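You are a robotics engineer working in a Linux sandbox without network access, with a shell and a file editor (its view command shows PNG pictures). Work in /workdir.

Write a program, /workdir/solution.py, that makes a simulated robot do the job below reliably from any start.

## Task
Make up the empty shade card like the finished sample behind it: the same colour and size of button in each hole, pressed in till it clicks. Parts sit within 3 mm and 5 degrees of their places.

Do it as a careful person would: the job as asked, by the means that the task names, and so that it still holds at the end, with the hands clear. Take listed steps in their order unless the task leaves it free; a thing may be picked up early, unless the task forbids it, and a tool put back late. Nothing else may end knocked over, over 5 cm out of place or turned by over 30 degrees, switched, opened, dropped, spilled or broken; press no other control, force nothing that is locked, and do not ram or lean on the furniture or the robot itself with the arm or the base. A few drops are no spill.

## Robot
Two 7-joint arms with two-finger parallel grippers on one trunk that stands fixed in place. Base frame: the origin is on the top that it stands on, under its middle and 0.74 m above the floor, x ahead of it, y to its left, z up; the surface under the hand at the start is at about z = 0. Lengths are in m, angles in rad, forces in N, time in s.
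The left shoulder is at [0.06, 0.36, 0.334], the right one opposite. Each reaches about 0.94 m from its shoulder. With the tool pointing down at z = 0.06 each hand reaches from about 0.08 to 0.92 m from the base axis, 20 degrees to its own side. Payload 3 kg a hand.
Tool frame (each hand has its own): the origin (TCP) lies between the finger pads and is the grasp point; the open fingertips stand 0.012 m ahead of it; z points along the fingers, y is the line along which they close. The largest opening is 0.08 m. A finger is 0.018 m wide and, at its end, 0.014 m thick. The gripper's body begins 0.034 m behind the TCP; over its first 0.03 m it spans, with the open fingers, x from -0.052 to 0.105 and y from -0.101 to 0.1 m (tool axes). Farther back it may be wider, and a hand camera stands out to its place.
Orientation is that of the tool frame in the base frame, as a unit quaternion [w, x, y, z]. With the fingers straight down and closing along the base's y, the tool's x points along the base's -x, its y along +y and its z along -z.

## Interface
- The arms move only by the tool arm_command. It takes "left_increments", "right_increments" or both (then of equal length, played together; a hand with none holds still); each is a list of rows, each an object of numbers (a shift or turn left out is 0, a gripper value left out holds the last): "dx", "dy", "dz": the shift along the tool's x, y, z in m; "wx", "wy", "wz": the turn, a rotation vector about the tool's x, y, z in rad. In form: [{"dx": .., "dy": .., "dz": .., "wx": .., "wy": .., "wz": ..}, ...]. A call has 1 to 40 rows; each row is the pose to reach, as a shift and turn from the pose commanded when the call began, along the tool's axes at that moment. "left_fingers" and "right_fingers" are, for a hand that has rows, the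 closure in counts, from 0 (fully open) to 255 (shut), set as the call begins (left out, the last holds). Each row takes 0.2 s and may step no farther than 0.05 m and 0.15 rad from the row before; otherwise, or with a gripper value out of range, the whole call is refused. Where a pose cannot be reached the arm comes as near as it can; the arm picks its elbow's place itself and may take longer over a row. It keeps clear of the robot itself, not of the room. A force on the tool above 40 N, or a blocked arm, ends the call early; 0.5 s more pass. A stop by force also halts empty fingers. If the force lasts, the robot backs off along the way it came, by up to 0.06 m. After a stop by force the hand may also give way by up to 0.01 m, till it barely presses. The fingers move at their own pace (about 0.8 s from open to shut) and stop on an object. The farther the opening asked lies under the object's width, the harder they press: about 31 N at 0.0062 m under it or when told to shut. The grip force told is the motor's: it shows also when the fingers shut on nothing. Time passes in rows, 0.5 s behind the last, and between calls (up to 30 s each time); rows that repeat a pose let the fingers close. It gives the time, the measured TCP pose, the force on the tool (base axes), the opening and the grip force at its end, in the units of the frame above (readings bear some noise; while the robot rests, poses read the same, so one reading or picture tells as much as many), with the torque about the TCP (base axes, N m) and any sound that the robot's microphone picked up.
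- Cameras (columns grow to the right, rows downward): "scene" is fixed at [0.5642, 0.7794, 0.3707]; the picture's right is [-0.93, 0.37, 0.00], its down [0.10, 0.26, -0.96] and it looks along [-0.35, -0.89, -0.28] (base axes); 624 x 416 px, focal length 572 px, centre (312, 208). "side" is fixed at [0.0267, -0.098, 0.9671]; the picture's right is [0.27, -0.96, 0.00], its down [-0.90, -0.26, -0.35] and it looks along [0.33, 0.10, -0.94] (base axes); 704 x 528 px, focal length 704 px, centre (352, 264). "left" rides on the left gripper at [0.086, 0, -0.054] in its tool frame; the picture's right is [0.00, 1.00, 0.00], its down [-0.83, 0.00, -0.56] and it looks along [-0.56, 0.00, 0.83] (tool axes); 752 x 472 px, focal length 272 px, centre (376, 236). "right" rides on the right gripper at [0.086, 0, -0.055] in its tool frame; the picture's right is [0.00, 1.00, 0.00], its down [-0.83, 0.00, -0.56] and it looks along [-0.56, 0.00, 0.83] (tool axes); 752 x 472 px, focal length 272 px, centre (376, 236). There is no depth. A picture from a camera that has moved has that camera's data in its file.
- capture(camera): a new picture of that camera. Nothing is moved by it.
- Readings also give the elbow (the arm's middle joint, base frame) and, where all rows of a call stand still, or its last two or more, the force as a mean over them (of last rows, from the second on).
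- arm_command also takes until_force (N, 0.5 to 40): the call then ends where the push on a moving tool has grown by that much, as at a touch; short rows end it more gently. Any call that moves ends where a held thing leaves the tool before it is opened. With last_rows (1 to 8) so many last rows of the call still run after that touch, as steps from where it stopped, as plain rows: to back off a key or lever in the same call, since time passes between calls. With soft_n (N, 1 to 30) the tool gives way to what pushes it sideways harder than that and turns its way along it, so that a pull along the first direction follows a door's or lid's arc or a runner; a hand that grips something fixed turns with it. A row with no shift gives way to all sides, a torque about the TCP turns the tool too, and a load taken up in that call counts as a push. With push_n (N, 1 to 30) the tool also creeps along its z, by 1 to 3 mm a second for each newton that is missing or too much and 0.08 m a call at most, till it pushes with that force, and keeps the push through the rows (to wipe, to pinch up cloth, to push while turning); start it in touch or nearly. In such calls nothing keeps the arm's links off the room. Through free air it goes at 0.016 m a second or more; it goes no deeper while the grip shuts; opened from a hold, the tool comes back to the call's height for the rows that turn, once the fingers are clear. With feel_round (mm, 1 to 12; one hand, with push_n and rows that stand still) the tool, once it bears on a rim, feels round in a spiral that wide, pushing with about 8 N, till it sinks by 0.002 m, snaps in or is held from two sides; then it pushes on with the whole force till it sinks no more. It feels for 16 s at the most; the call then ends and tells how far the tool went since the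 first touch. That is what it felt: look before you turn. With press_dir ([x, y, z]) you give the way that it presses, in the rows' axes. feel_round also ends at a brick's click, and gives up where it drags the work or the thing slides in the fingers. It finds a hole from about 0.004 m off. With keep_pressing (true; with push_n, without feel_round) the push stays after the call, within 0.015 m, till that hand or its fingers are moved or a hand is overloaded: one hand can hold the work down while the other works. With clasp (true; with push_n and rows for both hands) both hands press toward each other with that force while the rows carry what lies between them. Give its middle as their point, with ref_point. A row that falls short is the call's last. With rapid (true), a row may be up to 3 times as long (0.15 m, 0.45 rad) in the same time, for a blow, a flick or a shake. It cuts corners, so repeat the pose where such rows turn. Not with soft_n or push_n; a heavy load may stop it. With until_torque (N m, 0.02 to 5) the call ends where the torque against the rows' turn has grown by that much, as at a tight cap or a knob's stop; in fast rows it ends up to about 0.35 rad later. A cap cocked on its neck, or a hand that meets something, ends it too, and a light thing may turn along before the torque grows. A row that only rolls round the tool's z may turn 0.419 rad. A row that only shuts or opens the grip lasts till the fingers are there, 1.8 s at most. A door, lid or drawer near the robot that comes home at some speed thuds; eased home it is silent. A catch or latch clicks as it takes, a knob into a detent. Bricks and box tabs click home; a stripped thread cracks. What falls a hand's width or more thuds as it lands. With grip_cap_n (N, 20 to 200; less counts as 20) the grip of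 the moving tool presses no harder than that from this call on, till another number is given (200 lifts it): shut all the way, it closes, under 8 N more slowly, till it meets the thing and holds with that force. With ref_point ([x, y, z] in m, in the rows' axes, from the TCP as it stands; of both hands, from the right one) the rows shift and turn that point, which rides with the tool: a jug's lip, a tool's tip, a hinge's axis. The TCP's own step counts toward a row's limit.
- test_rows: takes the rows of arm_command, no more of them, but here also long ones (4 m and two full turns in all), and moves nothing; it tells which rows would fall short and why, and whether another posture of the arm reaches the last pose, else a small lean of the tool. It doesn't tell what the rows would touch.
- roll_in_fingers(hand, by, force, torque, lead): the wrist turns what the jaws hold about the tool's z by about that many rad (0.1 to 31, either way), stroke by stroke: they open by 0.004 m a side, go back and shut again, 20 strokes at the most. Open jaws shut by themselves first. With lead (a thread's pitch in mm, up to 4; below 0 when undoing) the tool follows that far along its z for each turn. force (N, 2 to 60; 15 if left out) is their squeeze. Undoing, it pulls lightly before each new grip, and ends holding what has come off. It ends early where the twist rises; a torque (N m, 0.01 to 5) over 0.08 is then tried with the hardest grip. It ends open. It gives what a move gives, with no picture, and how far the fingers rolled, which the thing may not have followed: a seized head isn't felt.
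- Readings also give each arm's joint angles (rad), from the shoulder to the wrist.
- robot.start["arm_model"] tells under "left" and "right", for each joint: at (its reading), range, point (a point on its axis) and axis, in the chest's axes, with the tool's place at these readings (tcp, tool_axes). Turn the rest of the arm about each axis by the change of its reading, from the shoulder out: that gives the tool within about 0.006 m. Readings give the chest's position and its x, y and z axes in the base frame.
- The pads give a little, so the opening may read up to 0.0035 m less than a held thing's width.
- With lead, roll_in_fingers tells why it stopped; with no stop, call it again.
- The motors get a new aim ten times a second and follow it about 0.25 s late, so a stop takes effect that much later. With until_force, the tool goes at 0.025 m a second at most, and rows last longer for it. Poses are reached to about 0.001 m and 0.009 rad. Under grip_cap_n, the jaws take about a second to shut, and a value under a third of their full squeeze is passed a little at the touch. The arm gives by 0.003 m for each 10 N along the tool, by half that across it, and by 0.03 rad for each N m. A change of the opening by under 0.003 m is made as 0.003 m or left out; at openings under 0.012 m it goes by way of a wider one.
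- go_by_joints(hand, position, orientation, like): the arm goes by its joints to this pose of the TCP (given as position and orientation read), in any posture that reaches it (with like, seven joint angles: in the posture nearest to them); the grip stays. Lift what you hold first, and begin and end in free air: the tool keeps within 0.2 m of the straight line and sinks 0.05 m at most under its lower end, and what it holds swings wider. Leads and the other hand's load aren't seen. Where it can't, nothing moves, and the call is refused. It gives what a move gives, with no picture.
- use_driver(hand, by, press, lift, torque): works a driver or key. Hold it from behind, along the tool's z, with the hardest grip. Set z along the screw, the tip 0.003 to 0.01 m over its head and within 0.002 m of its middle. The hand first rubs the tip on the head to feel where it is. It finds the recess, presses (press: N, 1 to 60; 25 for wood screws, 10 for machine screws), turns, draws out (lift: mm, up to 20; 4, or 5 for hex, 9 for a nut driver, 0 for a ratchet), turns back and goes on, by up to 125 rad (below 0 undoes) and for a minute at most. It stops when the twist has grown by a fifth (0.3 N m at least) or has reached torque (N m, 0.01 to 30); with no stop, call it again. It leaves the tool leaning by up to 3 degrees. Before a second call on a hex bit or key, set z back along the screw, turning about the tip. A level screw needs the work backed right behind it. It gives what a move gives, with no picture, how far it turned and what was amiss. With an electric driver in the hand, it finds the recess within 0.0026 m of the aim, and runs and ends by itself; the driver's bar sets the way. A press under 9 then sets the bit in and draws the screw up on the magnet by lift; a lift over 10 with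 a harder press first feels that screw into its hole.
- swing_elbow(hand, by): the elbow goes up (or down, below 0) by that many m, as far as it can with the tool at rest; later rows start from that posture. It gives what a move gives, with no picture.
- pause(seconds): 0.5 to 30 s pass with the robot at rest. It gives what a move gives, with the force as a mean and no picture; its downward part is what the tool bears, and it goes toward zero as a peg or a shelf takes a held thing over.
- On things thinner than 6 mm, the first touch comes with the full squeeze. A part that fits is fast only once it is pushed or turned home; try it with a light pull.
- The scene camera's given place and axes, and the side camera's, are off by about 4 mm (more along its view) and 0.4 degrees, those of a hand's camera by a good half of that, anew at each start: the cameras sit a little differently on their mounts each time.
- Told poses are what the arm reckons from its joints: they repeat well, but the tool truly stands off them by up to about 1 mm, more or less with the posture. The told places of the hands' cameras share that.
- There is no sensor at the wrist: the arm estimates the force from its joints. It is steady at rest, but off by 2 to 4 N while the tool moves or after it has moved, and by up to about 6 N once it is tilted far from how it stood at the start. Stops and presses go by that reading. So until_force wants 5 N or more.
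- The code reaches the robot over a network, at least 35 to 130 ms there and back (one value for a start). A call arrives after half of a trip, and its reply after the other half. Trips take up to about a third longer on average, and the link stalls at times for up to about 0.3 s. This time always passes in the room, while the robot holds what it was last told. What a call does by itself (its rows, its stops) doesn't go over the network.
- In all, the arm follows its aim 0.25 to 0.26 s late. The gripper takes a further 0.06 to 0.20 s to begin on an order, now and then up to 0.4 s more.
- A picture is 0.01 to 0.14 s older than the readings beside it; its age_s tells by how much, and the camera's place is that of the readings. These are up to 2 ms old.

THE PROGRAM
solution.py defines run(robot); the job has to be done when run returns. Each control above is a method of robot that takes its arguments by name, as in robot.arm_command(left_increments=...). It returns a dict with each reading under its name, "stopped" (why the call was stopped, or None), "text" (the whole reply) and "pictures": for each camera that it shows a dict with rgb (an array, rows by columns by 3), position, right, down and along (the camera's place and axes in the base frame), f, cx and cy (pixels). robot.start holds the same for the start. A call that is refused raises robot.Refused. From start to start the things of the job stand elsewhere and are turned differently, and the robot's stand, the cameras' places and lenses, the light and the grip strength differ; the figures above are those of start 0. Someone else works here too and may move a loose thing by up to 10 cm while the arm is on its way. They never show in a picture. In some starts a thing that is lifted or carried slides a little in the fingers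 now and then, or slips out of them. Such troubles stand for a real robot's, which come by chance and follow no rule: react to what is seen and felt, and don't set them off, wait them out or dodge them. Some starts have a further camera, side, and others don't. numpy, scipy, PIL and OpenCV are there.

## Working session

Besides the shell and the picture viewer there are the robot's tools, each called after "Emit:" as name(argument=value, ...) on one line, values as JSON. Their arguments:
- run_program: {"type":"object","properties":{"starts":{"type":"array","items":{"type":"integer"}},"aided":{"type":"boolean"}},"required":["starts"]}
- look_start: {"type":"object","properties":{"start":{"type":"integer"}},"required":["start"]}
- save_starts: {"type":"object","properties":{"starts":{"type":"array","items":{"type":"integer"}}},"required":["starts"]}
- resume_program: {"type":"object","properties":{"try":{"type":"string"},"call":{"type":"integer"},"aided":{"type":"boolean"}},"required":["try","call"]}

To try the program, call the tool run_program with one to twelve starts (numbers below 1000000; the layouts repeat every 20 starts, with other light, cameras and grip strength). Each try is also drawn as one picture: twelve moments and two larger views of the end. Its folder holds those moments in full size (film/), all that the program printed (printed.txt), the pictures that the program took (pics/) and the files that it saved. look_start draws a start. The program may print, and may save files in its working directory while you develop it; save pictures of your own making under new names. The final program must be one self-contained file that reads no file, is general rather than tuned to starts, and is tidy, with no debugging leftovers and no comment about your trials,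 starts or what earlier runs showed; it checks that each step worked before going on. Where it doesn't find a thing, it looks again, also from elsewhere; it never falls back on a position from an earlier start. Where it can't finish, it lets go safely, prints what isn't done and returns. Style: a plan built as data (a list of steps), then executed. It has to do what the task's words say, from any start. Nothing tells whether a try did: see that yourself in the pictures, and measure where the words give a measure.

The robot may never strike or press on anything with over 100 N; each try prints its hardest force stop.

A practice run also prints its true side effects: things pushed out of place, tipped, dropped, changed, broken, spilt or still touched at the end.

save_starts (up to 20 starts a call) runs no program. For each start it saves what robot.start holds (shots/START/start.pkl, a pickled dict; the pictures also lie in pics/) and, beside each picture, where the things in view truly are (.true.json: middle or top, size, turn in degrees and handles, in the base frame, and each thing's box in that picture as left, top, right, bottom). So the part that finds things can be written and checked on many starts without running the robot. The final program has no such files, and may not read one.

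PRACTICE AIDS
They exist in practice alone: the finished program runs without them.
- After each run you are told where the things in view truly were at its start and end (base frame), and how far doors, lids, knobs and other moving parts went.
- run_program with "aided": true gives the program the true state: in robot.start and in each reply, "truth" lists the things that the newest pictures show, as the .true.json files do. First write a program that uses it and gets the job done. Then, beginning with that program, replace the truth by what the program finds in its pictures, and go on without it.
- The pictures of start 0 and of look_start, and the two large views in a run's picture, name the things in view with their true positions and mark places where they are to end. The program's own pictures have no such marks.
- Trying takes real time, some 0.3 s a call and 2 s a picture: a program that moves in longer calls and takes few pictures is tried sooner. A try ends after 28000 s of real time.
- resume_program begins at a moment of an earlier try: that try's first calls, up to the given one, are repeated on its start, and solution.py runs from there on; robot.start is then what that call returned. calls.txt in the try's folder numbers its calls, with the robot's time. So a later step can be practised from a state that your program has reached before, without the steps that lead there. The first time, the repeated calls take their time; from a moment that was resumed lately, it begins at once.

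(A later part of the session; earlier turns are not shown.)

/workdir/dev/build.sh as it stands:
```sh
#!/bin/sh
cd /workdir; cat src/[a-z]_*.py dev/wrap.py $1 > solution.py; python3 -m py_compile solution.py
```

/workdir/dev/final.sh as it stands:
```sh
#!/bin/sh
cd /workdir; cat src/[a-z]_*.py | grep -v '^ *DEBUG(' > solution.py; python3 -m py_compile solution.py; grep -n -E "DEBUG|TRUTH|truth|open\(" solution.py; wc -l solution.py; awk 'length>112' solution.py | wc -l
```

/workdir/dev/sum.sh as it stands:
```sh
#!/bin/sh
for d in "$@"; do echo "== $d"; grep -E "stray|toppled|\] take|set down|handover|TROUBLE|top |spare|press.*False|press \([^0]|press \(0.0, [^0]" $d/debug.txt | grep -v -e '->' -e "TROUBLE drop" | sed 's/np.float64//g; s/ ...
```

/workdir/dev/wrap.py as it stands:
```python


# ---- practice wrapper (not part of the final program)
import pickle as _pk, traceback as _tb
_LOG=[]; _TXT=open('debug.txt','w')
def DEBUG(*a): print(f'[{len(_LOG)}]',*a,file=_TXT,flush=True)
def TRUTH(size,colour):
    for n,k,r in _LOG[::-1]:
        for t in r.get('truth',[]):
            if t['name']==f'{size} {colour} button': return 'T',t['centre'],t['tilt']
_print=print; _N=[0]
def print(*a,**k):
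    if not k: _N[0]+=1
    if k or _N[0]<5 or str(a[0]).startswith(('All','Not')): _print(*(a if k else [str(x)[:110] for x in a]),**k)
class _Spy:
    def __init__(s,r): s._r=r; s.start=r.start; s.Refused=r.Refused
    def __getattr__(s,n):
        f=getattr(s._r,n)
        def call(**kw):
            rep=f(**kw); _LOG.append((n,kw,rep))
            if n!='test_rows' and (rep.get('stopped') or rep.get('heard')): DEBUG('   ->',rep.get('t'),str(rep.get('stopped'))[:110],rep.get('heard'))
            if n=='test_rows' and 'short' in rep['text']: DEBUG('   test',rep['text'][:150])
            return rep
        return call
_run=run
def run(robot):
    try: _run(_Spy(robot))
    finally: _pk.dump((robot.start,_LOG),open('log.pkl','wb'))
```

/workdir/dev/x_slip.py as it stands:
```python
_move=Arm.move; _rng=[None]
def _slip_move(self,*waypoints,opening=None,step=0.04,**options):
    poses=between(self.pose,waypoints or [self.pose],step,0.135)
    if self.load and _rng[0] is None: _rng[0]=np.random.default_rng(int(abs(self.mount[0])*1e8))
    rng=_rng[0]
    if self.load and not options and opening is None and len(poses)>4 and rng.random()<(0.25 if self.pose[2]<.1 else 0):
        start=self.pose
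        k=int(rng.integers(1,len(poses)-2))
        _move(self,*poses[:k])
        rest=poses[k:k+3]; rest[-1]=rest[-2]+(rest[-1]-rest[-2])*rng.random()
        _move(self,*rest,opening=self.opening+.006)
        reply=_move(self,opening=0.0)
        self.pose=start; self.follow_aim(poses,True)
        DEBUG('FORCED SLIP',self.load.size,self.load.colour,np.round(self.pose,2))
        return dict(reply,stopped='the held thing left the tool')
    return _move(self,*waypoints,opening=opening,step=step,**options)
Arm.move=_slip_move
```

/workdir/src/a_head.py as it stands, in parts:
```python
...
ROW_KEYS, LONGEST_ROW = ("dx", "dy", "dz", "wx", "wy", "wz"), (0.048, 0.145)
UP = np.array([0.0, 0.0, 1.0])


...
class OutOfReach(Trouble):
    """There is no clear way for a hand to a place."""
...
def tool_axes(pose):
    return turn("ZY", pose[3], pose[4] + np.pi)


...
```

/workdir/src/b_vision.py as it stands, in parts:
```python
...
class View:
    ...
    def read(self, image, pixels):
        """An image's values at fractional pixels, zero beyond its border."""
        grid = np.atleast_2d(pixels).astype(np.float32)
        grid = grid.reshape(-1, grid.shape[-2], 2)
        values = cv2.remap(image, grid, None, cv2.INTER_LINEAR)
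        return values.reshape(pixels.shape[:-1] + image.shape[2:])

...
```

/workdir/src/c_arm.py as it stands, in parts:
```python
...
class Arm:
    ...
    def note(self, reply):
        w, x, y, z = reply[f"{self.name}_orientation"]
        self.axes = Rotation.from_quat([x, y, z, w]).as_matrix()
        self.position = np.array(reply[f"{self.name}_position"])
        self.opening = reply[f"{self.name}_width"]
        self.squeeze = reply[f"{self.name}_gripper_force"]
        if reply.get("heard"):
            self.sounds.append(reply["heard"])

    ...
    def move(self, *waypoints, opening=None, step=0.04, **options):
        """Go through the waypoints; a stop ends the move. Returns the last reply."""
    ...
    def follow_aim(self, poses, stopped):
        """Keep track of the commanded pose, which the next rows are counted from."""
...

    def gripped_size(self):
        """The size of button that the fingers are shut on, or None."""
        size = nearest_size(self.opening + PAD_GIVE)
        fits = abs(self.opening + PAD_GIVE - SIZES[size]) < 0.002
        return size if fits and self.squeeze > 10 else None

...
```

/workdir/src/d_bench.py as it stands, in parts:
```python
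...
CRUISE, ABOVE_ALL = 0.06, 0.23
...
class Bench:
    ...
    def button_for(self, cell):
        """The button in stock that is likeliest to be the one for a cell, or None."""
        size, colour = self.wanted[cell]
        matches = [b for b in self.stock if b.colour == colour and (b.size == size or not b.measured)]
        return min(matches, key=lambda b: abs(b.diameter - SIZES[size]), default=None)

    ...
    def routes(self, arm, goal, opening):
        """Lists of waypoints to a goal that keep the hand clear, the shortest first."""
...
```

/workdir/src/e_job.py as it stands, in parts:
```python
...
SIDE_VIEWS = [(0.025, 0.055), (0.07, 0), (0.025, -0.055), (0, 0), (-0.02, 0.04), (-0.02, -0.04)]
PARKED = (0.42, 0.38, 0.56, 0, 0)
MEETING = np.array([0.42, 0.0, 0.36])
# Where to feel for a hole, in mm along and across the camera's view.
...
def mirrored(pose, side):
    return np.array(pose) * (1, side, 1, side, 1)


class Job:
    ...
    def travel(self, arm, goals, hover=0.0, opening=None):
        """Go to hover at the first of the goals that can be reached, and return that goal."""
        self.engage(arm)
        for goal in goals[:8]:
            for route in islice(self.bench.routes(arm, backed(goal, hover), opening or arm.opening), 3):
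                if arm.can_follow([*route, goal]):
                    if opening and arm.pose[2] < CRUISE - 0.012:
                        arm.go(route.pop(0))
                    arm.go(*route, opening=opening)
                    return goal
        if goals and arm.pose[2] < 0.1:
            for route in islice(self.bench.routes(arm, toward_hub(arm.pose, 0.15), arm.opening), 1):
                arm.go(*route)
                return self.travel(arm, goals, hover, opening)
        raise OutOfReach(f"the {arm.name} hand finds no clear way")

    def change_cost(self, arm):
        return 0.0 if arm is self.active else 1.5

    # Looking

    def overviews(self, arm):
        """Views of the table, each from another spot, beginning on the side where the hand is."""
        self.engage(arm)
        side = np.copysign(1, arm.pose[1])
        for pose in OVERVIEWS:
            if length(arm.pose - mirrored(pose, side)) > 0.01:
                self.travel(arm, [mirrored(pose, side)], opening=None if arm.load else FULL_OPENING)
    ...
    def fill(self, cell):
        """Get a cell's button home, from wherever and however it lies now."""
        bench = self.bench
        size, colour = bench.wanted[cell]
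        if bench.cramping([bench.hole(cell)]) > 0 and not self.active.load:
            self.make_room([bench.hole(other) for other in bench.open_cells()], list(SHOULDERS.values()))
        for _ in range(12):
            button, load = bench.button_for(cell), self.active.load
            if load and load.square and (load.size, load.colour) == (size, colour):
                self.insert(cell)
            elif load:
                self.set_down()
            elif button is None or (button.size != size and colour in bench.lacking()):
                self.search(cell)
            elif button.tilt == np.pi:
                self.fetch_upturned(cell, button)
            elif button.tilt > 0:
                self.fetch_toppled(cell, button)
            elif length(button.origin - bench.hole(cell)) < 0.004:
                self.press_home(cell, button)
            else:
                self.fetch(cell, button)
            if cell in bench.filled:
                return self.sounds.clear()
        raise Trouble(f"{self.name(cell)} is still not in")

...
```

Emit:
resume_program(try="042_start6046", call=336, aided=true)

```text
start 6046: the program ran to its end; ended at 225 s after 4 calls; force stops 0; side effects: none; picture: runs/043_start6046/film.png
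truly, at the start (base frame, m): empty shade card middle [0.298, -0.038, 0.007], turned -91.0 degrees; large teal button middle [0.295, 0.223, 0.014], turned 79.0 degrees; medium orange button middle [0.35, 0.212, 0.014], turned 79.0 degrees; large purple button middle [0.405, 0.201, 0.014], turned 79.0 degrees; small purple button middle [0.46, 0.191, 0.014], turned 79.0 degrees; medium pink button middle [0.284, 0.166, 0.014], turned 79.0 degrees; large pink button middle [0.394, 0.144, 0.014], turned 79.0 degrees; medium purple button middle [0.449, 0.134, 0.014], turned 79.0 degrees; medium teal button middle [0.157, -0.214, 0.014], turned 99.0 degrees; small pink button middle [0.323, -0.189, 0.014], turned 99.0 degrees; small teal button middle [0.166, -0.271, 0.014], turned 99.0 degrees; large orange button middle [0.221, -0.263, 0.014], turned 99.0 degrees; small orange button middle [0.276, -0.254, 0.014], turned 99.0 degrees; finished sample card middle [0.566, -0.108, 0.091], turned -97.0 degrees; orange button pot middle [0.455, -0.39, 0.021], turned -90.0 degrees; teal button pot middle [0.37, -0.39, 0.021], turned -90.0 degrees
truly, at the end (base frame, m): empty shade card middle [0.298, -0.038, 0.007], turned -91.0 degrees; large teal button middle [0.234, -0.019, 0.016], turned 44.0 degrees; medium orange button middle [0.35, 0.212, 0.014], turned 79.0 degrees; large purple button middle [0.234, -0.067, 0.016], turned 10.0 degrees; small purple button middle [0.461, 0.192, 0.014], turned 79.0 degrees; medium pink button middle [0.285, 0.166, 0.014], turned 79.0 degrees; large pink button middle [0.235, 0.029, 0.016], turned 50.0 degrees; medium purple button middle [0.45, 0.135, 0.014], turned 79.0 degrees; medium teal button middle [0.157, -0.214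, 0.014], turned 99.0 degrees; small pink button middle [0.323, -0.189, 0.014], turned 99.0 degrees; small teal button middle [0.166, -0.271, 0.014], turned 99.0 degrees; large orange button middle [0.221, -0.263, 0.014], turned 99.0 degrees; small orange button middle [0.276, -0.254, 0.014], turned 99.0 degrees; medium black button middle [0.34, 0.155, 0.014], turned 79.0 degrees; button block middle [0.373, 0.179, 0.006], turned -101.0 degrees; finished sample card middle [0.566, -0.108, 0.091], turned -97.0 degrees
start 216.9 [0.3304, -0.0004, 0.1499] [0.0, 0.558, 0.83, 0.0] [2.512, -1.417, -1.541, 2.44, -1.45, 1.471, 0.623] 0.385 None
moved 219.5 [0.4002, 0.1303, 0.3002] [-0.208, -0.003, 0.978, -0.001] [2.166, -1.318, -1.269, 2.227, -0.775, 1.744, 1.361] 0.4369 None
swung 221.7 [0.4003, 0.1297, 0.2999] [-0.208, -0.001, 0.978, 0.0] [1.499, -0.272, -0.948, 2.299, 0.016, 1.354, 0.604] 0.6509 None
chest axes: [[1.0, 0.0, 0.0], [0.0, 1.0, 0.0], [0.0, 0.0, 1.0]]
joints 223.7 [0.4, 0.1302, 0.3002] [-0.208, -0.001, 0.978, -0.001] [0.649, -0.159, -0.143, 2.297, 0.185, 1.374, 0.445] 0.6591 None
chest axes: [[1.0, 0.0, 0.0], [0.0, 1.0, 0.0], [0.0, 0.0, 1.0]]
still 224.5 [0.3999, 0.1301, 0.3003] [-0.208, -0.001, 0.978, -0.001] [0.651, -0.159, -0.143, 2.297, 0.185, 1.372, 0.445] 0.6591 None
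```

```bash
cd /workdir && python3 - <<'E'
import glob
edits=[
('''UP = np.array([0.0, 0.0, 1.0])
''','''EASY_POSTURE = [0.0, 0.0, 0.0, 2.3, 0.0, 1.4, 0.0]  # elbow up, shoulder in the middle of its range
UP = np.array([0.0, 0.0, 1.0])
'''),
('''        self.squeeze = reply[f"{self.name}_gripper_force"]
''','''        self.squeeze = reply[f"{self.name}_gripper_force"]
        self.wound_up = abs(reply[f"{self.name}_joint angles"][0]) > 1.7
'''),
('''    def gripped_size(self):
''','''    def ease(self):
        """Take the easy posture, with the hand ending where it is."""
        x, y, z, w = Rotation.from_matrix(tool_axes(self.pose)).as_quat().tolist()
        with suppress(self.robot.Refused):
            self.note(self.robot.swing_elbow(hand=self.name, by=0.3))
        with suppress(self.robot.Refused):
            self.note(self.robot.go_by_joints(hand=self.name, position=self.pose[:3].tolist(),
                                              orientation=[w, x, y, z], like=EASY_POSTURE))
        self.follow_aim([self.pose], stopped=False)

    def gripped_size(self):
'''),
('''PARKED = (0.42, 0.38, 0.56, 0, 0)
''','''PARKED, FREE_AIR = (0.42, 0.38, 0.56, 0, 0), (0.40, 0.13, 0.30, 0, 0.42)
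'''),
('''                return self.travel(arm, goals, hover, opening)
        raise OutOfReach(f"the {arm.name} hand finds no clear way")
''','''                return self.travel(arm, goals, hover, opening)
        if goals and self.unwind(arm):
            return self.travel(arm, goals, hover, opening)
        raise OutOfReach(f"the {arm.name} hand finds no clear way")

    def unwind(self, arm):
        """Ease an arm whose shoulder has turned toward its end; tells whether that was done."""
        if not arm.wound_up:
            return False
        for route in islice(self.bench.routes(arm, mirrored(FREE_AIR, arm.side), arm.opening), 1):
            if not arm.move(*route)["stopped"] and arm.pose[2] > ABOVE_ALL:
                arm.ease()
        return arm.pose[2] > ABOVE_ALL and not arm.wound_up
'''),
('''            button, load = bench.button_for(cell), self.active.load
''','''            button, load = bench.button_for(cell), self.active.load
            if not load:
                self.unwind(self.active)
'''),
]
for old,new in edits:
    hits=[f for f in glob.glob('src/*.py') if old in open(f).read()]
    assert len(hits)==1,(old,hits)
    s=open(hits[0]).read(); assert s.count(old)==1
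    open(hits[0],'w').write(s.replace(old,new))
E
sh dev/build.sh dev/x_slip.py; mkdir -p bak/v10; cp src/*.py bak/v10/
cat > dev/ease.py <<'E'
import pickle,sys,numpy as np
for d in sys.argv[1:]:
    start,log=pickle.load(open(d+'/log.pkl','rb'))
    print(d[5:],'posture-short',sum('another posture' in r['text'] for n,k,r in log if n=='test_rows'))
    for i,(n,k,r) in enumerate(log):
        if n in('swing_elbow','go_by_joints'):
            h=k['hand']; print('  ',i+1,n[:5],h,np.round(log[i-1][2][h+'_joint angles'][:3],1),'->',np.round(r[h+'_joint angles'][:3],1),round(r['t']-log[i-1][2]['t'],1),r[h+'_width'],r['stopped'])
E
```

```text
(no output)
```

Emit:
run_program(starts=[6046,7001,7012,7016,7017], aided=true)

```text
start 6046: the program ran to its end; ended at 340 s after 312 calls; force stops 0; side effects: none; picture: runs/044_start6046/film.png
truly, at the start (base frame, m): empty shade card middle [0.298, -0.038, 0.007], turned -91.0 degrees; large teal button middle [0.295, 0.223, 0.014], turned 79.0 degrees; medium orange button middle [0.35, 0.212, 0.014], turned 79.0 degrees; large purple button middle [0.405, 0.201, 0.014], turned 79.0 degrees; small purple button middle [0.46, 0.191, 0.014], turned 79.0 degrees; medium pink button middle [0.284, 0.166, 0.014], turned 79.0 degrees; large pink button middle [0.394, 0.144, 0.014], turned 79.0 degrees; medium purple button middle [0.449, 0.134, 0.014], turned 79.0 degrees; medium teal button middle [0.157, -0.214, 0.014], turned 99.0 degrees; small pink button middle [0.323, -0.189, 0.014], turned 99.0 degrees; small teal button middle [0.166, -0.271, 0.014], turned 99.0 degrees; large orange button middle [0.221, -0.263, 0.014], turned 99.0 degrees; small orange button middle [0.276,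 -0.254, 0.014], turned 99.0 degrees; finished sample card middle [0.566, -0.108, 0.091], turned -97.0 degrees; orange button pot middle [0.455, -0.39, 0.021], turned -90.0 degrees; teal button pot middle [0.37, -0.39, 0.021], turned -90.0 degrees
truly, at the end (base frame, m): empty shade card middle [0.299, -0.038, 0.007], turned -91.0 degrees; large teal button middle [0.235, -0.019, 0.016], turned 43.0 degrees; medium orange button middle [0.28, -0.116, 0.016], turned 48.0 degrees; large purple button middle [0.234, -0.067, 0.016], turned 35.0 degrees; small purple button middle [0.328, -0.068, 0.016], turned 44.0 degrees; medium pink button middle [0.283, 0.028, 0.016], turned 67.0 degrees; large pink button middle [0.236, 0.029, 0.016], turned 49.0 degrees; medium purple button middle [0.281, -0.068, 0.016], turned 54.0 degrees; medium teal button middle [0.282, -0.02, 0.016], turned 171.0 degrees; small pink button middle [0.33, 0.028, 0.016], turned 113.0 degrees; small teal button middle [0.329, -0.02, 0.016], turned 178.0 degrees; large orange button middle [0.233, -0.115, 0.016], turned 173.0 degrees; small orange button middle [0.327, -0.116, 0.016], turned 108.0 degrees
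fill: the button slipped out of the fingers
fill: the button slipped out of the fingers
fill: the button slipped out of the fingers
All twelve buttons clicked home.

start 7001: the program ran to its end; ended at 396 s after 326 calls; force stops 0; side effects: none; picture: runs/044_start7001/film.png
truly, at the start (base frame, m): empty shade card middle [0.287, -0.004, 0.007], turned -79.0 degrees; large teal button middle [0.255, 0.248, 0.014], turned 91.0 degrees; medium orange button middle [0.311, 0.25, 0.014], turned 91.0 degrees; large purple button middle [0.367, 0.251, 0.014], turned 91.0 degrees; small purple button middle [0.423, 0.252, 0.014], turned 91.0 degrees; medium pink button middle [0.256, 0.19, 0.014], turned 91.0 degrees; large pink button middle [0.368, 0.193, 0.014], turned 91.0 degrees; medium purple button middle [0.424, 0.194, 0.014], turned 91.0 degrees; medium teal button middle [0.24, -0.176, 0.014], turned 87.0 degrees; small pink button middle [0.408, -0.184, 0.014], turned 87.0 degrees; small teal button middle [0.238, -0.234, 0.014], turned 87.0 degrees; large orange button middle [0.294, -0.237, 0.014], turned 87.0 degrees; small orange button middle [0.35, -0.239, 0.014], turned 87.0 degrees; finished sample card middle [0.581, 0.061, 0.091], turned -64.0 degrees; button block middle [0.34, 0.221, 0.006], turned -89.0 degrees; medium black button middle [0.312, 0.192, 0.014], turned 91.0 degrees
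truly, at the end (base frame, m): empty shade card middle [0.287, -0.004, 0.007], turned -79.0 degrees; large teal button middle [0.221, 0.001, 0.016], turned 42.0 degrees; medium orange button middle [0.286, -0.083, 0.016], turned 69.0 degrees; large purple button middle [0.231, -0.046, 0.016], turned 44.0 degrees; small purple button middle [0.323, -0.027, 0.016], turned -95.0 degrees; medium pink button middle [0.258, 0.058, 0.016], turned 85.0 degrees; large pink button middle [0.212, 0.048, 0.016], turned 116.0 degrees; medium purple button middle [0.277, -0.036, 0.016], turned 54.0 degrees; medium teal button middle [0.267, 0.011, 0.016], turned 100.0 degrees; small pink button middle [0.304, 0.067, 0.016], turned 95.0 degrees; small teal button middle [0.313, 0.02, 0.016], turned 142.0 degrees; large orange button middle [0.24, -0.093, 0.016], turned 88.0 degrees; small orange button middle [0.332, -0.074, 0.016], turned 93.0 degrees
fill: the button slipped out of the fingers
fill: the button slipped out of the fingers
fill: the small purple button does not go into its hole
All twelve buttons clicked home.

start 7012: the program ran to its end; ended at 274 s after 231 calls; force stops 0; side effects: none; picture: runs/044_start7012/film.png
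truly, at the start (base frame, m): empty shade card middle [0.325, -0.002, 0.007], turned -74.0 degrees; large teal button middle [0.223, 0.237, 0.014], turned 111.0 degrees; medium orange button middle [0.275, 0.257, 0.014], turned 111.0 degrees; large purple button middle [0.327, 0.277, 0.014], turned 111.0 degrees; small purple button middle [0.38, 0.297, 0.014], turned 111.0 degrees; medium pink button middle [0.243, 0.182, 0.014], turned 111.0 degrees; large pink button middle [0.348, 0.222, 0.014], turned 111.0 degrees; medium purple button middle [0.4, 0.242, 0.014], turned 111.0 degrees; medium teal button middle [0.317, -0.206, 0.014], turned 98.0 degrees; small pink button middle [0.483, -0.182, 0.014], turned 98.0 degrees; small teal button middle [0.325, -0.264, 0.014], turned 98.0 degrees; large orange button middle [0.381, -0.256, 0.014], turned 98.0 degrees; small orange button middle [0.436, -0.247, 0.014], turned 98.0 degrees; finished sample card middle [0.568, 0.012, 0.091], turned -88.0 degrees; small black button middle [0.428, -0.19, 0.014], turned 98.0 degrees; orange button pot middle [0.455, -0.34, 0.021], turned -90.0 degrees
truly, at the end (base frame, m): empty shade card middle [0.325, -0.001, 0.007], turned -74.0 degrees; large teal button middle [0.258, -0.001, 0.016], turned 54.0 degrees; medium orange button middle [0.329, -0.08, 0.016], turned 86.0 degrees; large purple button middle [0.271, -0.047, 0.016], turned 65.0 degrees; small purple button middle [0.362, -0.021, 0.016], turned 71.0 degrees; medium pink button middle [0.29, 0.058, 0.016], turned 101.0 degrees; large pink button middle [0.245, 0.045, 0.016], turned 77.0 degrees; medium purple button middle [0.316, -0.034, 0.016], turned 89.0 degrees; medium teal button middle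 [0.303, 0.012, 0.016], turned 110.0 degrees; small pink button middle [0.335, 0.071, 0.016], turned 143.0 degrees; small teal button middle [0.348, 0.025, 0.016], turned 124.0 degrees; large orange button middle [0.284, -0.093, 0.016], turned 123.0 degrees; small orange button middle [0.375, -0.068, 0.016], turned 120.0 degrees
fill: the button slipped out of the fingers
All twelve buttons clicked home.

start 7016: the program ran to its end; ended at 566 s after 518 calls; force stops 0; side effects: none; picture: runs/044_start7016/film.png
truly, at the start (base frame, m): empty shade card middle [0.323, -0.063, 0.007], turned -3.0 degrees; large teal button middle [0.157, 0.153, 0.014], turned 119.0 degrees; medium orange button middle [0.206, 0.18, 0.014], turned 119.0 degrees; large purple button middle [0.255, 0.208, 0.014], turned 119.0 degrees; small purple button middle [0.304, 0.235, 0.014], turned 119.0 degrees; medium pink button middle [0.186, 0.102, 0.014], turned 119.0 degrees; large pink button middle [0.283, 0.157, 0.014], turned 119.0 degrees; medium purple button middle [0.332, 0.184, 0.014], turned 119.0 degrees; medium teal button middle [0.277, -0.259, 0.014], turned 98.0 degrees; small pink button middle [0.443, -0.235, 0.014], turned 98.0 degrees; small teal button middle [0.285, -0.317, 0.014], turned 98.0 degrees; large orange button middle [0.341, -0.308, 0.014], turned 98.0 degrees; small orange button middle [0.396, -0.3, 0.014], turned 98.0 degrees; finished sample card middle [0.568, 0.008, 0.091], turned -98.0 degrees; orange button pot middle [0.455, -0.39, 0.021], turned -90.0 degrees; small black button middle [0.388, -0.243, 0.014], turned 98.0 degrees
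truly, at the end (base frame, m): empty shade card middle [0.322, -0.067, 0.007], turned -3.0 degrees; large teal button middle [0.301, -0.13, 0.016], turned 83.0 degrees; medium orange button middle [0.399, -0.088, 0.016], turned 83.0 degrees; large purple button middle [0.348, -0.132, 0.016], turned 104.0 degrees; small purple button middle [0.353, -0.038, 0.016], turned 96.0 degrees; medium pink button middle [0.255, -0.081, 0.016], turned 161.0 degrees; large pink button middle [0.253, -0.128, 0.016], turned 85.0 degrees; medium purple button middle [0.351, -0.085, 0.016], turned 166.0 degrees; medium teal button middle [0.303, -0.083, 0.016], turned 108.0 degrees; small pink button middle [0.257, -0.034, 0.016], turned 107.0 degrees; small teal button middle [0.305, -0.036, 0.016], turned 162.0 degrees; large orange button middle [0.396, -0.135, 0.016], turned 153.0 degrees; small orange button middle [0.401, -0.041, 0.016], turned 147.0 degrees
fill: the button slipped out of the fingers
fill: the button slipped out of the fingers
fill: the button slipped out of the fingers
fill: the button slipped out of the fingers
All twelve buttons clicked home.

start 7017: the program ran to its end; ended at 436 s after 453 calls; force stops 0; side effects: none; picture: runs/044_start7017/film.png
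truly, at the start (base frame, m): empty shade card middle [0.288, -0.051, 0.007], turned -94.0 degrees; large teal button middle [0.258, 0.216, 0.014], turned 76.0 degrees; medium orange button middle [0.313, 0.202, 0.014], turned 76.0 degrees; large purple button middle [0.367, 0.188, 0.014], turned 76.0 degrees; small purple button middle [0.421, 0.174, 0.014], turned 76.0 degrees; medium pink button middle [0.244, 0.16, 0.014], turned 76.0 degrees; large pink button middle [0.352, 0.132, 0.014], turned 76.0 degrees; medium purple button middle [0.407, 0.118, 0.014], turned 76.0 degrees; medium teal button middle [0.354, -0.215, 0.014], turned 88.0 degrees; small pink button middle [0.522, -0.222, 0.014], turned 88.0 degrees; small teal button middle [0.351, -0.273, 0.014], turned 88.0 degrees; large orange button middle [0.407, -0.276, 0.014], turned 88.0 degrees; small orange button middle [0.463, -0.278, 0.014], turned 88.0 degrees; finished sample card middle [0.563, 0.001, 0.091], turned -99.0 degrees; orange button pot middle [0.455, -0.39, 0.021], turned -90.0 degrees; leaflet middle [0.629, -0.58, 0.133], turned -90.0 degrees
truly, at the end (base frame, m): empty shade card middle [0.288, -0.051, 0.007], turned -94.0 degrees; large teal button middle [0.225, -0.028, 0.016], turned 59.0 degrees; medium orange button middle [0.265, -0.127, 0.016], turned 49.0 degrees; large purple button middle [0.221, -0.076, 0.016], turned 47.0 degrees; small purple button middle [0.315, -0.083, 0.016], turned 42.0 degrees; medium pink button middle [0.276, 0.016, 0.016], turned 57.0 degrees; large pink button middle [0.229, 0.02, 0.016], turned 50.0 degrees; medium purple button middle [0.268, -0.079, 0.016], turned 54.0 degrees; medium teal button middle [0.272, -0.031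, 0.016], turned 85.0 degrees; small pink button middle [0.456, -0.066, 0.009], turned -11.0 degrees; small teal button middle [0.319, -0.035, 0.016], turned 96.0 degrees; large orange button middle [0.218, -0.124, 0.016], turned 77.0 degrees; small orange button middle [0.312, -0.131, 0.016], turned 84.0 degrees
fill: the button slipped out of the fingers
fill: the button slipped out of the fingers
fill: the button slipped out of the fingers
fill: the button slipped out of the fingers
Not pressed in: the small pink button
```

```bash
cd /workdir && python3 dev/ease.py runs/044_*; grep -c FORCED runs/044_*/debug.txt; grep -E "FORCED|stray|toppled|\] take|set down|TROUBLE|handover|drag" runs/044_start7017/debug.txt | grep -v "slipped out" | sed 's/np.float64//g; s/array//' | cut -c1-125 | awk '{k=$2 $3 $4; if(k!=p) print; p=k}' | tail -12
```

```text
044_start6046 posture-short 0
   72 swing left [ 2.4  0.4 -2. ] -> [ 2.5  0.3 -2.1] 1.0 0.0325 None
   73 go_by left [ 2.5  0.3 -2.1] -> [ 0.2 -0.2  0.3] 4.7 0.0325 None
044_start7001 posture-short 0
   149 swing left [ 1.8 -0.4 -1.2] -> [ 1.5 -0.3 -0.9] 1.2 0.0275 None
   150 go_by left [ 1.5 -0.3 -0.9] -> [ 0.1 -0.2  0.4] 3.0 0.0275 None
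044_start7012 posture-short 0
   116 swing left [ 1.6 -0.3 -1. ] -> [ 1.5 -0.3 -1. ] 1.0 0.0 None
   117 go_by left [ 1.5 -0.3 -1. ] -> [ 0.1 -0.2  0.4] 3.1 0.0 None
044_start7016 posture-short 0
044_start7017 posture-short 0
runs/044_start6046/debug.txt:3
runs/044_start7001/debug.txt:2
runs/044_start7012/debug.txt:1
runs/044_start7016/debug.txt:10
runs/044_start7017/debug.txt:4
[373] stray [ 0.456 -0.065  0.008] (([ 0.4546, -0.0638,  0.0084]), 130, (-0.84), (0.0176)) ('T', [0.456, -0.066, 0.009], 180)
[373] TROUBLE there is no room to grip the small pink button
[388] stray [ 0.456 -0.065  0.008] (([ 0.4549, -0.0638,  0.008 ]), 130, (-0.85), (0.0177)) ('T', [0.456, -0.066, 0.009], 180)
[388] TROUBLE there is no room to grip the small pink button
[403] stray [ 0.455 -0.065  0.008] (([ 0.4549, -0.065 ,  0.0097]), 164, (-0.06), (0.0174)) ('T', [0.456, -0.066, 0.009], 180)
[403] TROUBLE there is no room to grip the small pink button
[418] stray [ 0.456 -0.065  0.008] (([ 0.4546, -0.0664,  0.0084]), 132, (0.72), (0.0176)) ('T', [0.456, -0.066, 0.009], 180)
[418] TROUBLE there is no room to grip the small pink button
[433] stray [ 0.454 -0.066  0.01 ] (([ 0.4557, -0.0652,  0.0092]), 176, (0.24), (0.0176)) ('T', [0.456, -0.066, 0.009], 180)
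[433] TROUBLE there is no room to grip the small pink button
[448] stray [ 0.455 -0.065  0.01 ] (([ 0.4569, -0.0665,  0.0065]), 129, (1.41), (0.0176)) ('T', [0.456, -0.066, 0.009], 180)
[448] TROUBLE there is no room to grip the small pink button
```

```bash
cd /workdir && sh dev/final.sh; cp solution.py bak/final_v10.py; md5sum solution.py
```

```text
1688 solution.py
0
bba5e5a7872c4afb19c97f36415e2445  solution.py
```

Emit:
run_program(starts=[8040,8041,8042,8043,8044,8045,8046,8047,8048,8049])

```text
start 8040: the program ran to its end; ended at 244 s after 207 calls; force stops 0; side effects: none; picture: runs/045_start8040/film.png
truly, at the start (base frame, m): empty shade card middle [0.296, -0.039, 0.007], turned -94.0 degrees; large teal button middle [0.306, 0.259, 0.014], turned 67.0 degrees; medium orange button middle [0.357, 0.237, 0.014], turned 67.0 degrees; large purple button middle [0.408, 0.214, 0.014], turned 67.0 degrees; small purple button middle [0.46, 0.192, 0.014], turned 67.0 degrees; medium pink button middle [0.283, 0.205, 0.014], turned 67.0 degrees; large pink button middle [0.386, 0.161, 0.014], turned 67.0 degrees; medium purple button middle [0.437, 0.139, 0.014], turned 67.0 degrees; medium teal button middle [0.2, -0.208, 0.014], turned 76.0 degrees; small pink button middle [0.363, -0.248, 0.014], turned 76.0 degrees; small teal button middle [0.186, -0.264, 0.014], turned 76.0 degrees; large orange button middle [0.24, -0.278, 0.014], turned 76.0 degrees; small orange button middle [0.295, -0.291, 0.014], turned 76.0 degrees; finished sample card middle [0.556, -0.082, 0.091], turned -99.0 degrees; orange button pot middle [0.455, -0.39, 0.021], turned -90.0 degrees; teal button pot middle [0.37, -0.39, 0.021], turned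 -90.0 degrees
truly, at the end (base frame, m): empty shade card middle [0.298, -0.039, 0.007], turned -94.0 degrees; large teal button middle [0.235, -0.017, 0.016], turned 33.0 degrees; medium orange button middle [0.275, -0.116, 0.016], turned 32.0 degrees; large purple button middle [0.232, -0.064, 0.016], turned 37.0 degrees; small purple button middle [0.325, -0.071, 0.016], turned 31.0 degrees; medium pink button middle [0.285, 0.028, 0.016], turned 50.0 degrees; large pink button middle [0.239, 0.031, 0.016], turned 36.0 degrees; medium purple button middle [0.278, -0.068, 0.016], turned 46.0 degrees; medium teal button middle [0.282, -0.02, 0.016], turned 177.0 degrees; small pink button middle [0.332, 0.025, 0.016], turned 50.0 degrees; small teal button middle [0.329, -0.023, 0.016], turned 168.0 degrees; large orange button middle [0.228, -0.112, 0.016], turned 149.0 degrees; small orange button middle [0.322, -0.119, 0.016], turned 85.0 degrees
All twelve buttons clicked home.

start 8041: the program ran to its end; ended at 254 s after 215 calls; force stops 1, the hardest at 40 N; side effects: none; picture: runs/045_start8041/film.png
truly, at the start (base frame, m): empty shade card middle [0.287, -0.004, 0.007], turned -79.0 degrees; large teal button middle [0.255, 0.248, 0.014], turned 91.0 degrees; medium orange button middle [0.311, 0.25, 0.014], turned 91.0 degrees; large purple button middle [0.367, 0.251, 0.014], turned 91.0 degrees; small purple button middle [0.423, 0.252, 0.014], turned 91.0 degrees; medium pink button middle [0.256, 0.19, 0.014], turned 91.0 degrees; large pink button middle [0.368, 0.193, 0.014], turned 91.0 degrees; medium purple button middle [0.424, 0.194, 0.014], turned 91.0 degrees; medium teal button middle [0.24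, -0.176, 0.014], turned 87.0 degrees; small pink button middle [0.408, -0.184, 0.014], turned 87.0 degrees; small teal button middle [0.238, -0.234, 0.014], turned 87.0 degrees; large orange button middle [0.294, -0.237, 0.014], turned 87.0 degrees; small orange button middle [0.35, -0.239, 0.014], turned 87.0 degrees; orange button pot middle [0.455, -0.34, 0.021], turned -90.0 degrees; teal button pot middle [0.37, -0.34, 0.021], turned -90.0 degrees; leaflet middle [0.629, -0.53, 0.133], turned -90.0 degrees
truly, at the end (base frame, m): empty shade card middle [0.287, -0.003, 0.007], turned -79.0 degrees; large teal button middle [0.221, 0.003, 0.016], turned 34.0 degrees; medium orange button middle [0.285, -0.083, 0.016], turned 78.0 degrees; large purple button middle [0.23, -0.044, 0.016], turned 52.0 degrees; small purple button middle [0.322, -0.026, 0.016], turned 51.0 degrees; medium pink button middle [0.258, 0.059, 0.016], turned 86.0 degrees; large pink button middle [0.211, 0.05, 0.016], turned 81.0 degrees; medium purple button middle [0.276, -0.035, 0.016], turned 55.0 degrees; medium teal button middle [0.267, 0.012, 0.016], turned 99.0 degrees; small pink button middle [0.304, 0.068, 0.016], turned 95.0 degrees; small teal button middle [0.313, 0.021, 0.016], turned 141.0 degrees; large orange button middle [0.239, -0.092, 0.016], turned 87.0 degrees; small orange button middle [0.331, -0.073, 0.016], turned 93.0 degrees
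All twelve buttons clicked home.

start 8042: the program ran to its end; ended at 252 s after 212 calls; force stops 0; side effects: none; picture: runs/045_start8042/film.png
truly, at the start (base frame, m): empty shade card middle [0.269, -0.046, 0.007], turned -165.0 degrees; large teal button middle [0.271, 0.262, 0.014], turned 65.0 degrees; medium orange button middle [0.322, 0.238, 0.014], turned 65.0 degrees; large purple button middle [0.373, 0.214, 0.014], turned 65.0 degrees; small purple button middle [0.423, 0.19, 0.014], turned 65.0 degrees; medium pink button middle [0.247, 0.209, 0.014], turned 65.0 degrees; large pink button middle [0.348, 0.161, 0.014], turned 65.0 degrees; medium purple button middle [0.398, 0.137, 0.014], turned 65.0 degrees; medium teal button middle [0.246, -0.24, 0.014], turned 86.0 degrees; small pink button middle [0.413, -0.251, 0.014], turned 86.0 degrees; small teal button middle [0.242, -0.297, 0.014], turned 86.0 degrees; large orange button middle [0.297, -0.301, 0.014], turned 86.0 degrees; small orange button middle [0.353, -0.305, 0.014], turned 86.0 degrees; finished sample card middle [0.571, -0.013, 0.091], turned -80.0 degrees; orange button pot middle [0.455, -0.39, 0.021], turned -90.0 degrees; small black button middle [0.357, -0.247, 0.014], turned 86.0 degrees
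truly, at the end (base frame, m): empty shade card middle [0.268, -0.046, 0.007], turned -165.0 degrees; large teal button middle [0.269, 0.021, 0.016], turned 53.0 degrees; medium orange button middle [0.189, -0.05, 0.016], turned -77.0 degrees; large purple button middle [0.223, 0.008, 0.016], turned 33.0 degrees; small purple button middle [0.247, -0.082, 0.016], turned 23.0 degrees; medium pink button middle [0.328, -0.012, 0.016], turned 43.0 degrees; large pink button middle [0.316, 0.033, 0.016], turned 60.0 degrees; medium purple button middle [0.235, -0.037, 0.016], turned 32.0 degrees; medium teal button middle [0.281, -0.025, 0.016], turned 133.0 degrees; small pink button middle [0.34, -0.058, 0.016], turned 90.0 degrees; small teal button middle [0.294, -0.07, 0.016], turned 176.0 degrees; large orange button middle [0.177, -0.004, 0.016], turned -10.0 degrees; small orange button middle [0.201, -0.095, 0.016], turned -15.0 degrees
All twelve buttons clicked home.

start 8043: the program ran to its end; ended at 260 s after 220 calls; force stops 0; side effects: none; picture: runs/045_start8043/film.png
truly, at the start (base frame, m): empty shade card middle [0.315, -0.052, 0.007], turned 98.0 degrees; large teal button middle [0.214, 0.2, 0.014], turned 82.0 degrees; medium orange button middle [0.269, 0.192, 0.014], turned 82.0 degrees; large purple button middle [0.325, 0.184, 0.014], turned 82.0 degrees; small purple button middle [0.38, 0.176, 0.014], turned 82.0 degrees; medium pink button middle [0.206, 0.142, 0.014], turned 82.0 degrees; large pink button middle [0.317, 0.127, 0.014], turned 82.0 degrees; medium purple button middle [0.372, 0.119, 0.014], turned 82.0 degrees; medium teal button middle [0.346, -0.236, 0.014], turned 85.0 degrees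; small pink button middle [0.513, -0.251, 0.014], turned 85.0 degrees; small teal button middle [0.341, -0.294, 0.014], turned 85.0 degrees; large orange button middle [0.396, -0.299, 0.014], turned 85.0 degrees; small orange button middle [0.452, -0.304, 0.014], turned 85.0 degrees; finished sample card middle [0.571, -0.051, 0.091], turned -90.0 degrees; orange button pot middle [0.455, -0.39, 0.021], turned -90.0 degrees; leaflet middle [0.629, -0.58, 0.133], turned -90.0 degrees
truly, at the end (base frame, m): empty shade card middle [0.316, -0.053, 0.007], turned 98.0 degrees; large teal button middle [0.382, -0.062, 0.016], turned 33.0 degrees; medium orange button middle [0.322, 0.026, 0.016], turned 68.0 degrees; large purple button middle [0.375, -0.015, 0.016], turned 66.0 degrees; small purple button middle [0.282, -0.028, 0.016], turned 52.0 degrees; medium pink button middle [0.342, -0.116, 0.016], turned 49.0 degrees; large pink button middle [0.389, -0.11, 0.016], turned 95.0 degrees; medium purple button middle [0.329, -0.021, 0.016], turned 74.0 degrees; medium teal button middle [0.336, -0.069, 0.016], turned 91.0 degrees; small pink button middle [0.296, -0.123, 0.016], turned 83.0 degrees; small teal button middle [0.289, -0.075, 0.016], turned 89.0 degrees; large orange button middle [0.369, 0.033, 0.016], turned 110.0 degrees; small orange button middle [0.276, 0.02, 0.016], turned 120.0 degrees
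All twelve buttons clicked home.

start 8044: the program ran to its end; ended at 239 s after 211 calls; force stops 0; side effects: none; picture: runs/045_start8044/film.png
truly, at the start (base frame, m): empty shade card middle [0.353, -0.052, 0.007], turned -92.0 degrees; large teal button middle [0.223, 0.18, 0.014], turned 114.0 degrees; medium orange button middle [0.274, 0.203, 0.014], turned 114.0 degrees; large purple button middle [0.325, 0.226, 0.014], turned 114.0 degrees; small purple button middle [0.376, 0.248, 0.014], turned 114.0 degrees; medium pink button middle [0.247, 0.127, 0.014], turned 114.0 degrees; large pink button middle [0.349, 0.173, 0.014], turned 114.0 degrees; medium purple button middle [0.4, 0.196, 0.014], turned 114.0 degrees; medium teal button middle [0.314, -0.213, 0.014], turned 92.0 degrees; small pink button middle [0.482, -0.207, 0.014], turned 92.0 degrees; small teal button middle [0.317, -0.271, 0.014], turned 92.0 degrees; large orange button middle [0.372, -0.269, 0.014], turned 92.0 degrees; small orange button middle [0.428, -0.267, 0.014], turned 92.0 degrees; finished sample card middle [0.57, 0.009, 0.091], turned -78.0 degrees; orange button pot middle [0.455, -0.39, 0.021], turned -90.0 degrees; leaflet middle [0.629, -0.58, 0.133], turned -90.0 degrees
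truly, at the end (base frame, m): empty shade card middle [0.355, -0.052, 0.007], turned -92.0 degrees; large teal button middle [0.292, -0.031, 0.016], turned 112.0 degrees; medium orange button middle [0.335, -0.129, 0.016], turned 84.0 degrees; large purple button middle [0.29, -0.079, 0.016], turned 79.0 degrees; small purple button middle [0.384, -0.083, 0.016], turned 87.0 degrees; medium pink button middle [0.341, 0.015, 0.016], turned 117.0 degrees; large pink button middle [0.294, 0.017, 0.016], turned 91.0 degrees; medium purple button middle [0.337, -0.081, 0.016], turned 83.0 degrees; medium teal button middle [0.339, -0.033, 0.016], turned 103.0 degrees; small pink button middle [0.388, 0.013, 0.016], turned 149.0 degrees; small teal button middle [0.386, -0.035, 0.016], turned 135.0 degrees; large orange button middle [0.288, -0.127, 0.016], turned 90.0 degrees; small orange button middle [0.382, -0.131, 0.016], turned 91.0 degrees
All twelve buttons clicked home.

start 8045: the program ran to its end; ended at 277 s after 211 calls; force stops 0; side effects: none; picture: runs/045_start8045/film.png
truly, at the start (base frame, m): empty shade card middle [0.263, -0.071, 0.007], turned -90.0 degrees; large teal button middle [0.143, 0.151, 0.014], turned 101.0 degrees; medium orange button middle [0.198, 0.162, 0.014], turned 101.0 degrees; large purple button middle [0.253, 0.173, 0.014], turned 101.0 degrees; small purple button middle [0.308, 0.183, 0.014], turned 101.0 degrees; medium pink button middle [0.154, 0.094, 0.014], turned 101.0 degrees; large pink button middle [0.264, 0.116, 0.014], turned 101.0 degrees; medium purple button middle [0.319, 0.126, 0.014], turned 101.0 degrees; medium teal button middle [0.267, -0.245, 0.014], turned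 96.0 degrees; small pink button middle [0.434, -0.226, 0.014], turned 96.0 degrees; small teal button middle [0.273, -0.303, 0.014], turned 96.0 degrees; large orange button middle [0.329, -0.296, 0.014], turned 96.0 degrees; small orange button middle [0.384, -0.29, 0.014], turned 96.0 degrees; finished sample card middle [0.529, -0.057, 0.091], turned -97.0 degrees; orange button pot middle [0.405, -0.39, 0.021], turned -90.0 degrees; leaflet middle [0.579, -0.58, 0.133], turned -90.0 degrees
truly, at the end (base frame, m): empty shade card middle [0.265, -0.071, 0.007], turned -90.0 degrees; large teal button middle [0.201, -0.053, 0.016], turned 137.0 degrees; medium orange button middle [0.248, -0.149, 0.016], turned 75.0 degrees; large purple button middle [0.201, -0.101, 0.016], turned 84.0 degrees; small purple button middle [0.295, -0.101, 0.016], turned 73.0 degrees; medium pink button middle [0.248, -0.005, 0.016], turned -174.0 degrees; large pink button middle [0.201, -0.005, 0.016], turned 108.0 degrees; medium purple button middle [0.248, -0.101, 0.016], turned 75.0 degrees; medium teal button middle [0.248, -0.053, 0.016], turned 93.0 degrees; small pink button middle [0.295, -0.005, 0.016], turned 134.0 degrees; small teal button middle [0.295, -0.053, 0.016], turned 156.0 degrees; large orange button middle [0.201, -0.149, 0.016], turned 90.0 degrees; small orange button middle [0.295, -0.149, 0.016], turned 95.0 degrees
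All twelve buttons clicked home.

start 8046: the program ran to its end; ended at 277 s after 241 calls; force stops 0; side effects: none; picture: runs/045_start8046/film.png
truly, at the start (base frame, m): empty shade card middle [0.298, -0.038, 0.007], turned -91.0 degrees; large teal button middle [0.295, 0.223, 0.014], turned 79.0 degrees; medium orange button middle [0.35, 0.212, 0.014], turned 79.0 degrees; large purple button middle [0.405, 0.201, 0.014], turned 79.0 degrees; small purple button middle [0.46, 0.191, 0.014], turned 79.0 degrees; medium pink button middle [0.284, 0.166, 0.014], turned 79.0 degrees; large pink button middle [0.394, 0.144, 0.014], turned 79.0 degrees; medium purple button middle [0.449, 0.134, 0.014], turned 79.0 degrees; medium teal button middle [0.157, -0.214, 0.014], turned 99.0 degrees; small pink button middle [0.323, -0.189, 0.014], turned 99.0 degrees; small teal button middle [0.166, -0.271, 0.014], turned 99.0 degrees; large orange button middle [0.221, -0.263, 0.014], turned 99.0 degrees; small orange button middle [0.276, -0.254, 0.014], turned 99.0 degrees; finished sample card middle [0.566, -0.108, 0.091], turned -97.0 degrees; button block middle [0.372, 0.178, 0.006], turned -101.0 degrees; medium black button middle [0.339, 0.155, 0.014], turned 79.0 degrees
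truly, at the end (base frame, m): empty shade card middle [0.298, -0.039, 0.007], turned -91.0 degrees; large teal button middle [0.234, -0.02, 0.016], turned 65.0 degrees; medium orange button middle [0.28, -0.117, 0.016], turned 50.0 degrees; large purple button middle [0.234, -0.068, 0.016], turned 36.0 degrees; small purple button middle [0.328, -0.069, 0.016], turned 44.0 degrees; medium pink button middle [0.282, 0.027, 0.016], turned 64.0 degrees; large pink button middle [0.235, 0.028, 0.016], turned 50.0 degrees; medium purple button middle [0.281, -0.069, 0.016], turned 55.0 degrees; medium teal button middle [0.281, -0.021, 0.016], turned 162.0 degrees; small pink button middle [0.329, 0.027, 0.016], turned 113.0 degrees; small teal button middle [0.328, -0.021, 0.016], turned 159.0 degrees; large orange button middle [0.233, -0.116, 0.016], turned 173.0 degrees; small orange button middle [0.327, -0.117, 0.016], turned 108.0 degrees
All twelve buttons clicked home.

start 8047: the program ran to its end; ended at 260 s after 225 calls; force stops 0; side effects: none; picture: runs/045_start8047/film.png
truly, at the start (base frame, m): empty shade card middle [0.297, -0.054, 0.007], turned -85.0 degrees; large teal button middle [0.327, 0.212, 0.014], turned 76.0 degrees; medium orange button middle [0.381, 0.198, 0.014], turned 76.0 degrees; large purple button middle [0.436, 0.184, 0.014], turned 76.0 degrees; small purple button middle [0.49, 0.17, 0.014], turned 76.0 degrees; medium pink button middle [0.313, 0.156, 0.014], turned 76.0 degrees; large pink button middle [0.421, 0.128, 0.014], turned 76.0 degrees; medium purple button middle [0.475, 0.114, 0.014], turned 76.0 degrees; medium teal button middle [0.168, -0.233, 0.014], turned 90.0 degrees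; small pink button middle [0.336, -0.234, 0.014], turned 90.0 degrees; small teal button middle [0.167, -0.291, 0.014], turned 90.0 degrees; large orange button middle [0.223, -0.292, 0.014], turned 90.0 degrees; small orange button middle [0.279, -0.292, 0.014], turned 90.0 degrees; finished sample card middle [0.553, -0.086, 0.091], turned -90.0 degrees; orange button pot middle [0.455, -0.39, 0.021], turned -90.0 degrees; teal button pot middle [0.37, -0.39, 0.021], turned -90.0 degrees
truly, at the end (base frame, m): empty shade card middle [0.296, -0.054, 0.007], turned -85.0 degrees; large teal button middle [0.231, -0.041, 0.016], turned 43.0 degrees; medium orange button middle [0.285, -0.133, 0.016], turned 54.0 degrees; large purple button middle [0.235, -0.089, 0.016], turned 32.0 degrees; small purple button middle [0.328, -0.081, 0.016], turned 41.0 degrees; medium pink button middle [0.274, 0.011, 0.016], turned 65.0 degrees; large pink button middle [0.227, 0.007, 0.016], turned 39.0 degrees; medium purple button middle [0.282, -0.085, 0.016], turned 77.0 degrees; medium teal button middle [0.278, -0.037, 0.016], turned -170.0 degrees; small pink button middle [0.321, 0.015, 0.016], turned 102.0 degrees; small teal button middle [0.325, -0.033, 0.016], turned 178.0 degrees; large orange button middle [0.239, -0.136, 0.016], turned 173.0 degrees; small orange button middle [0.332, -0.129, 0.016], turned 101.0 degrees
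All twelve buttons clicked home.

start 8048: the program ran to its end; ended at 258 s after 203 calls; force stops 0; side effects: none; picture: runs/045_start8048/film.png
truly, at the start (base frame, m): empty shade card middle [0.311, 0.003, 0.007], turned -98.0 degrees; large teal button middle [0.182, 0.267, 0.014], turned 95.0 degrees; medium orange button middle [0.238, 0.272, 0.014], turned 95.0 degrees; large purple button middle [0.293, 0.278, 0.014], turned 95.0 degrees; small purple button middle [0.349, 0.283, 0.014], turned 95.0 degrees; medium pink button middle [0.187, 0.209, 0.014], turned 95.0 degrees; large pink button middle [0.299, 0.22, 0.014], turned 95.0 degrees; medium purple button middle [0.354, 0.225, 0.014], turned 95.0 degrees; medium teal button middle [0.211, -0.21, 0.014], turned 101.0 degrees; small pink button middle [0.376, -0.179, 0.014], turned 101.0 degrees; small teal button middle [0.222, -0.267, 0.014], turned 101.0 degrees; large orange button middle [0.277, -0.257, 0.014], turned 101.0 degrees; small orange button middle [0.332, -0.246, 0.014], turned 101.0 degrees; finished sample card middle [0.551, 0.001, 0.091], turned -74.0 degrees; orange button pot middle [0.455, -0.34, 0.021], turned -90.0 degrees; leaflet middle [0.629, -0.53, 0.133], turned -90.0 degrees
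truly, at the end (base frame, m): empty shade card middle [0.311, 0.002, 0.007], turned -97.0 degrees; large teal button middle [0.25, 0.028, 0.016], turned -14.0 degrees; medium orange button middle [0.284, -0.073, 0.016], turned -5.0 degrees; large purple button middle [0.244, -0.02, 0.016], turned 70.0 degrees; small purple button middle [0.337, -0.031, 0.016], turned 56.0 degrees; medium pink button middle [0.302, 0.07, 0.016], turned -9.0 degrees; large pink button middle [0.256, 0.076, 0.016], turned 71.0 degrees; medium purple button middle [0.29, -0.026, 0.016], turned 62.0 degrees; medium teal button middle [0.296, 0.022, 0.016], turned -160.0 degrees; small pink button middle [0.349, 0.064, 0.016], turned 132.0 degrees; small teal button middle [0.343, 0.016, 0.016], turned -139.0 degrees; large orange button middle [0.238, -0.067, 0.016], turned 104.0 degrees; small orange button middle [0.331, -0.079, 0.016], turned 109.0 degrees
All twelve buttons clicked home.

start 8049: the program ran to its end; ended at 262 s after 215 calls; force stops 0; side effects: none; picture: runs/045_start8049/film.png
truly, at the start (base frame, m): empty shade card middle [0.28, -0.011, 0.007], turned 93.0 degrees; large teal button middle [0.173, 0.206, 0.014], turned 88.0 degrees; medium orange button middle [0.229, 0.204, 0.014], turned 88.0 degrees; large purple button middle [0.285, 0.202, 0.014], turned 88.0 degrees; small purple button middle [0.341, 0.2, 0.014], turned 88.0 degrees; medium pink button middle [0.171, 0.148, 0.014], turned 88.0 degrees; large pink button middle [0.283, 0.144, 0.014], turned 88.0 degrees; medium purple button middle [0.339, 0.142, 0.014], turned 88.0 degrees; medium teal button middle [0.151, -0.178, 0.014], turned 78.0 degrees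; small pink button middle [0.315, -0.213, 0.014], turned 78.0 degrees; small teal button middle [0.139, -0.235, 0.014], turned 78.0 degrees; large orange button middle [0.193, -0.247, 0.014], turned 78.0 degrees; small orange button middle [0.248, -0.258, 0.014], turned 78.0 degrees; orange button pot middle [0.405, -0.34, 0.021], turned -90.0 degrees; leaflet middle [0.579, -0.53, 0.133], turned -90.0 degrees; finished sample card middle [0.533, -0.025, 0.091], turned -93.0 degrees
truly, at the end (base frame, m): empty shade card middle [0.283, -0.011, 0.007], turned 92.0 degrees; large teal button middle [0.348, -0.027, 0.016], turned 7.0 degrees; medium orange button middle [0.297, 0.067, 0.016], turned 59.0 degrees; large purple button middle [0.346, 0.021, 0.016], turned 81.0 degrees; small purple button middle [0.252, 0.017, 0.016], turned 57.0 degrees; medium pink button middle [0.303, -0.077, 0.016], turned 60.0 degrees; large pink button middle [0.35, -0.075, 0.016], turned 101.0 degrees; medium purple button middle [0.299, 0.019, 0.016], turned 70.0 degrees; medium teal button middle [0.301, -0.029, 0.016], turned 117.0 degrees; small pink button middle [0.256, -0.079, 0.016], turned 78.0 degrees; small teal button middle [0.254, -0.031, 0.016], turned 131.0 degrees; large orange button middle [0.344, 0.069, 0.016], turned 161.0 degrees; small orange button middle [0.25, 0.065, 0.016], turned 128.0 degrees
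All twelve buttons clicked home.
```

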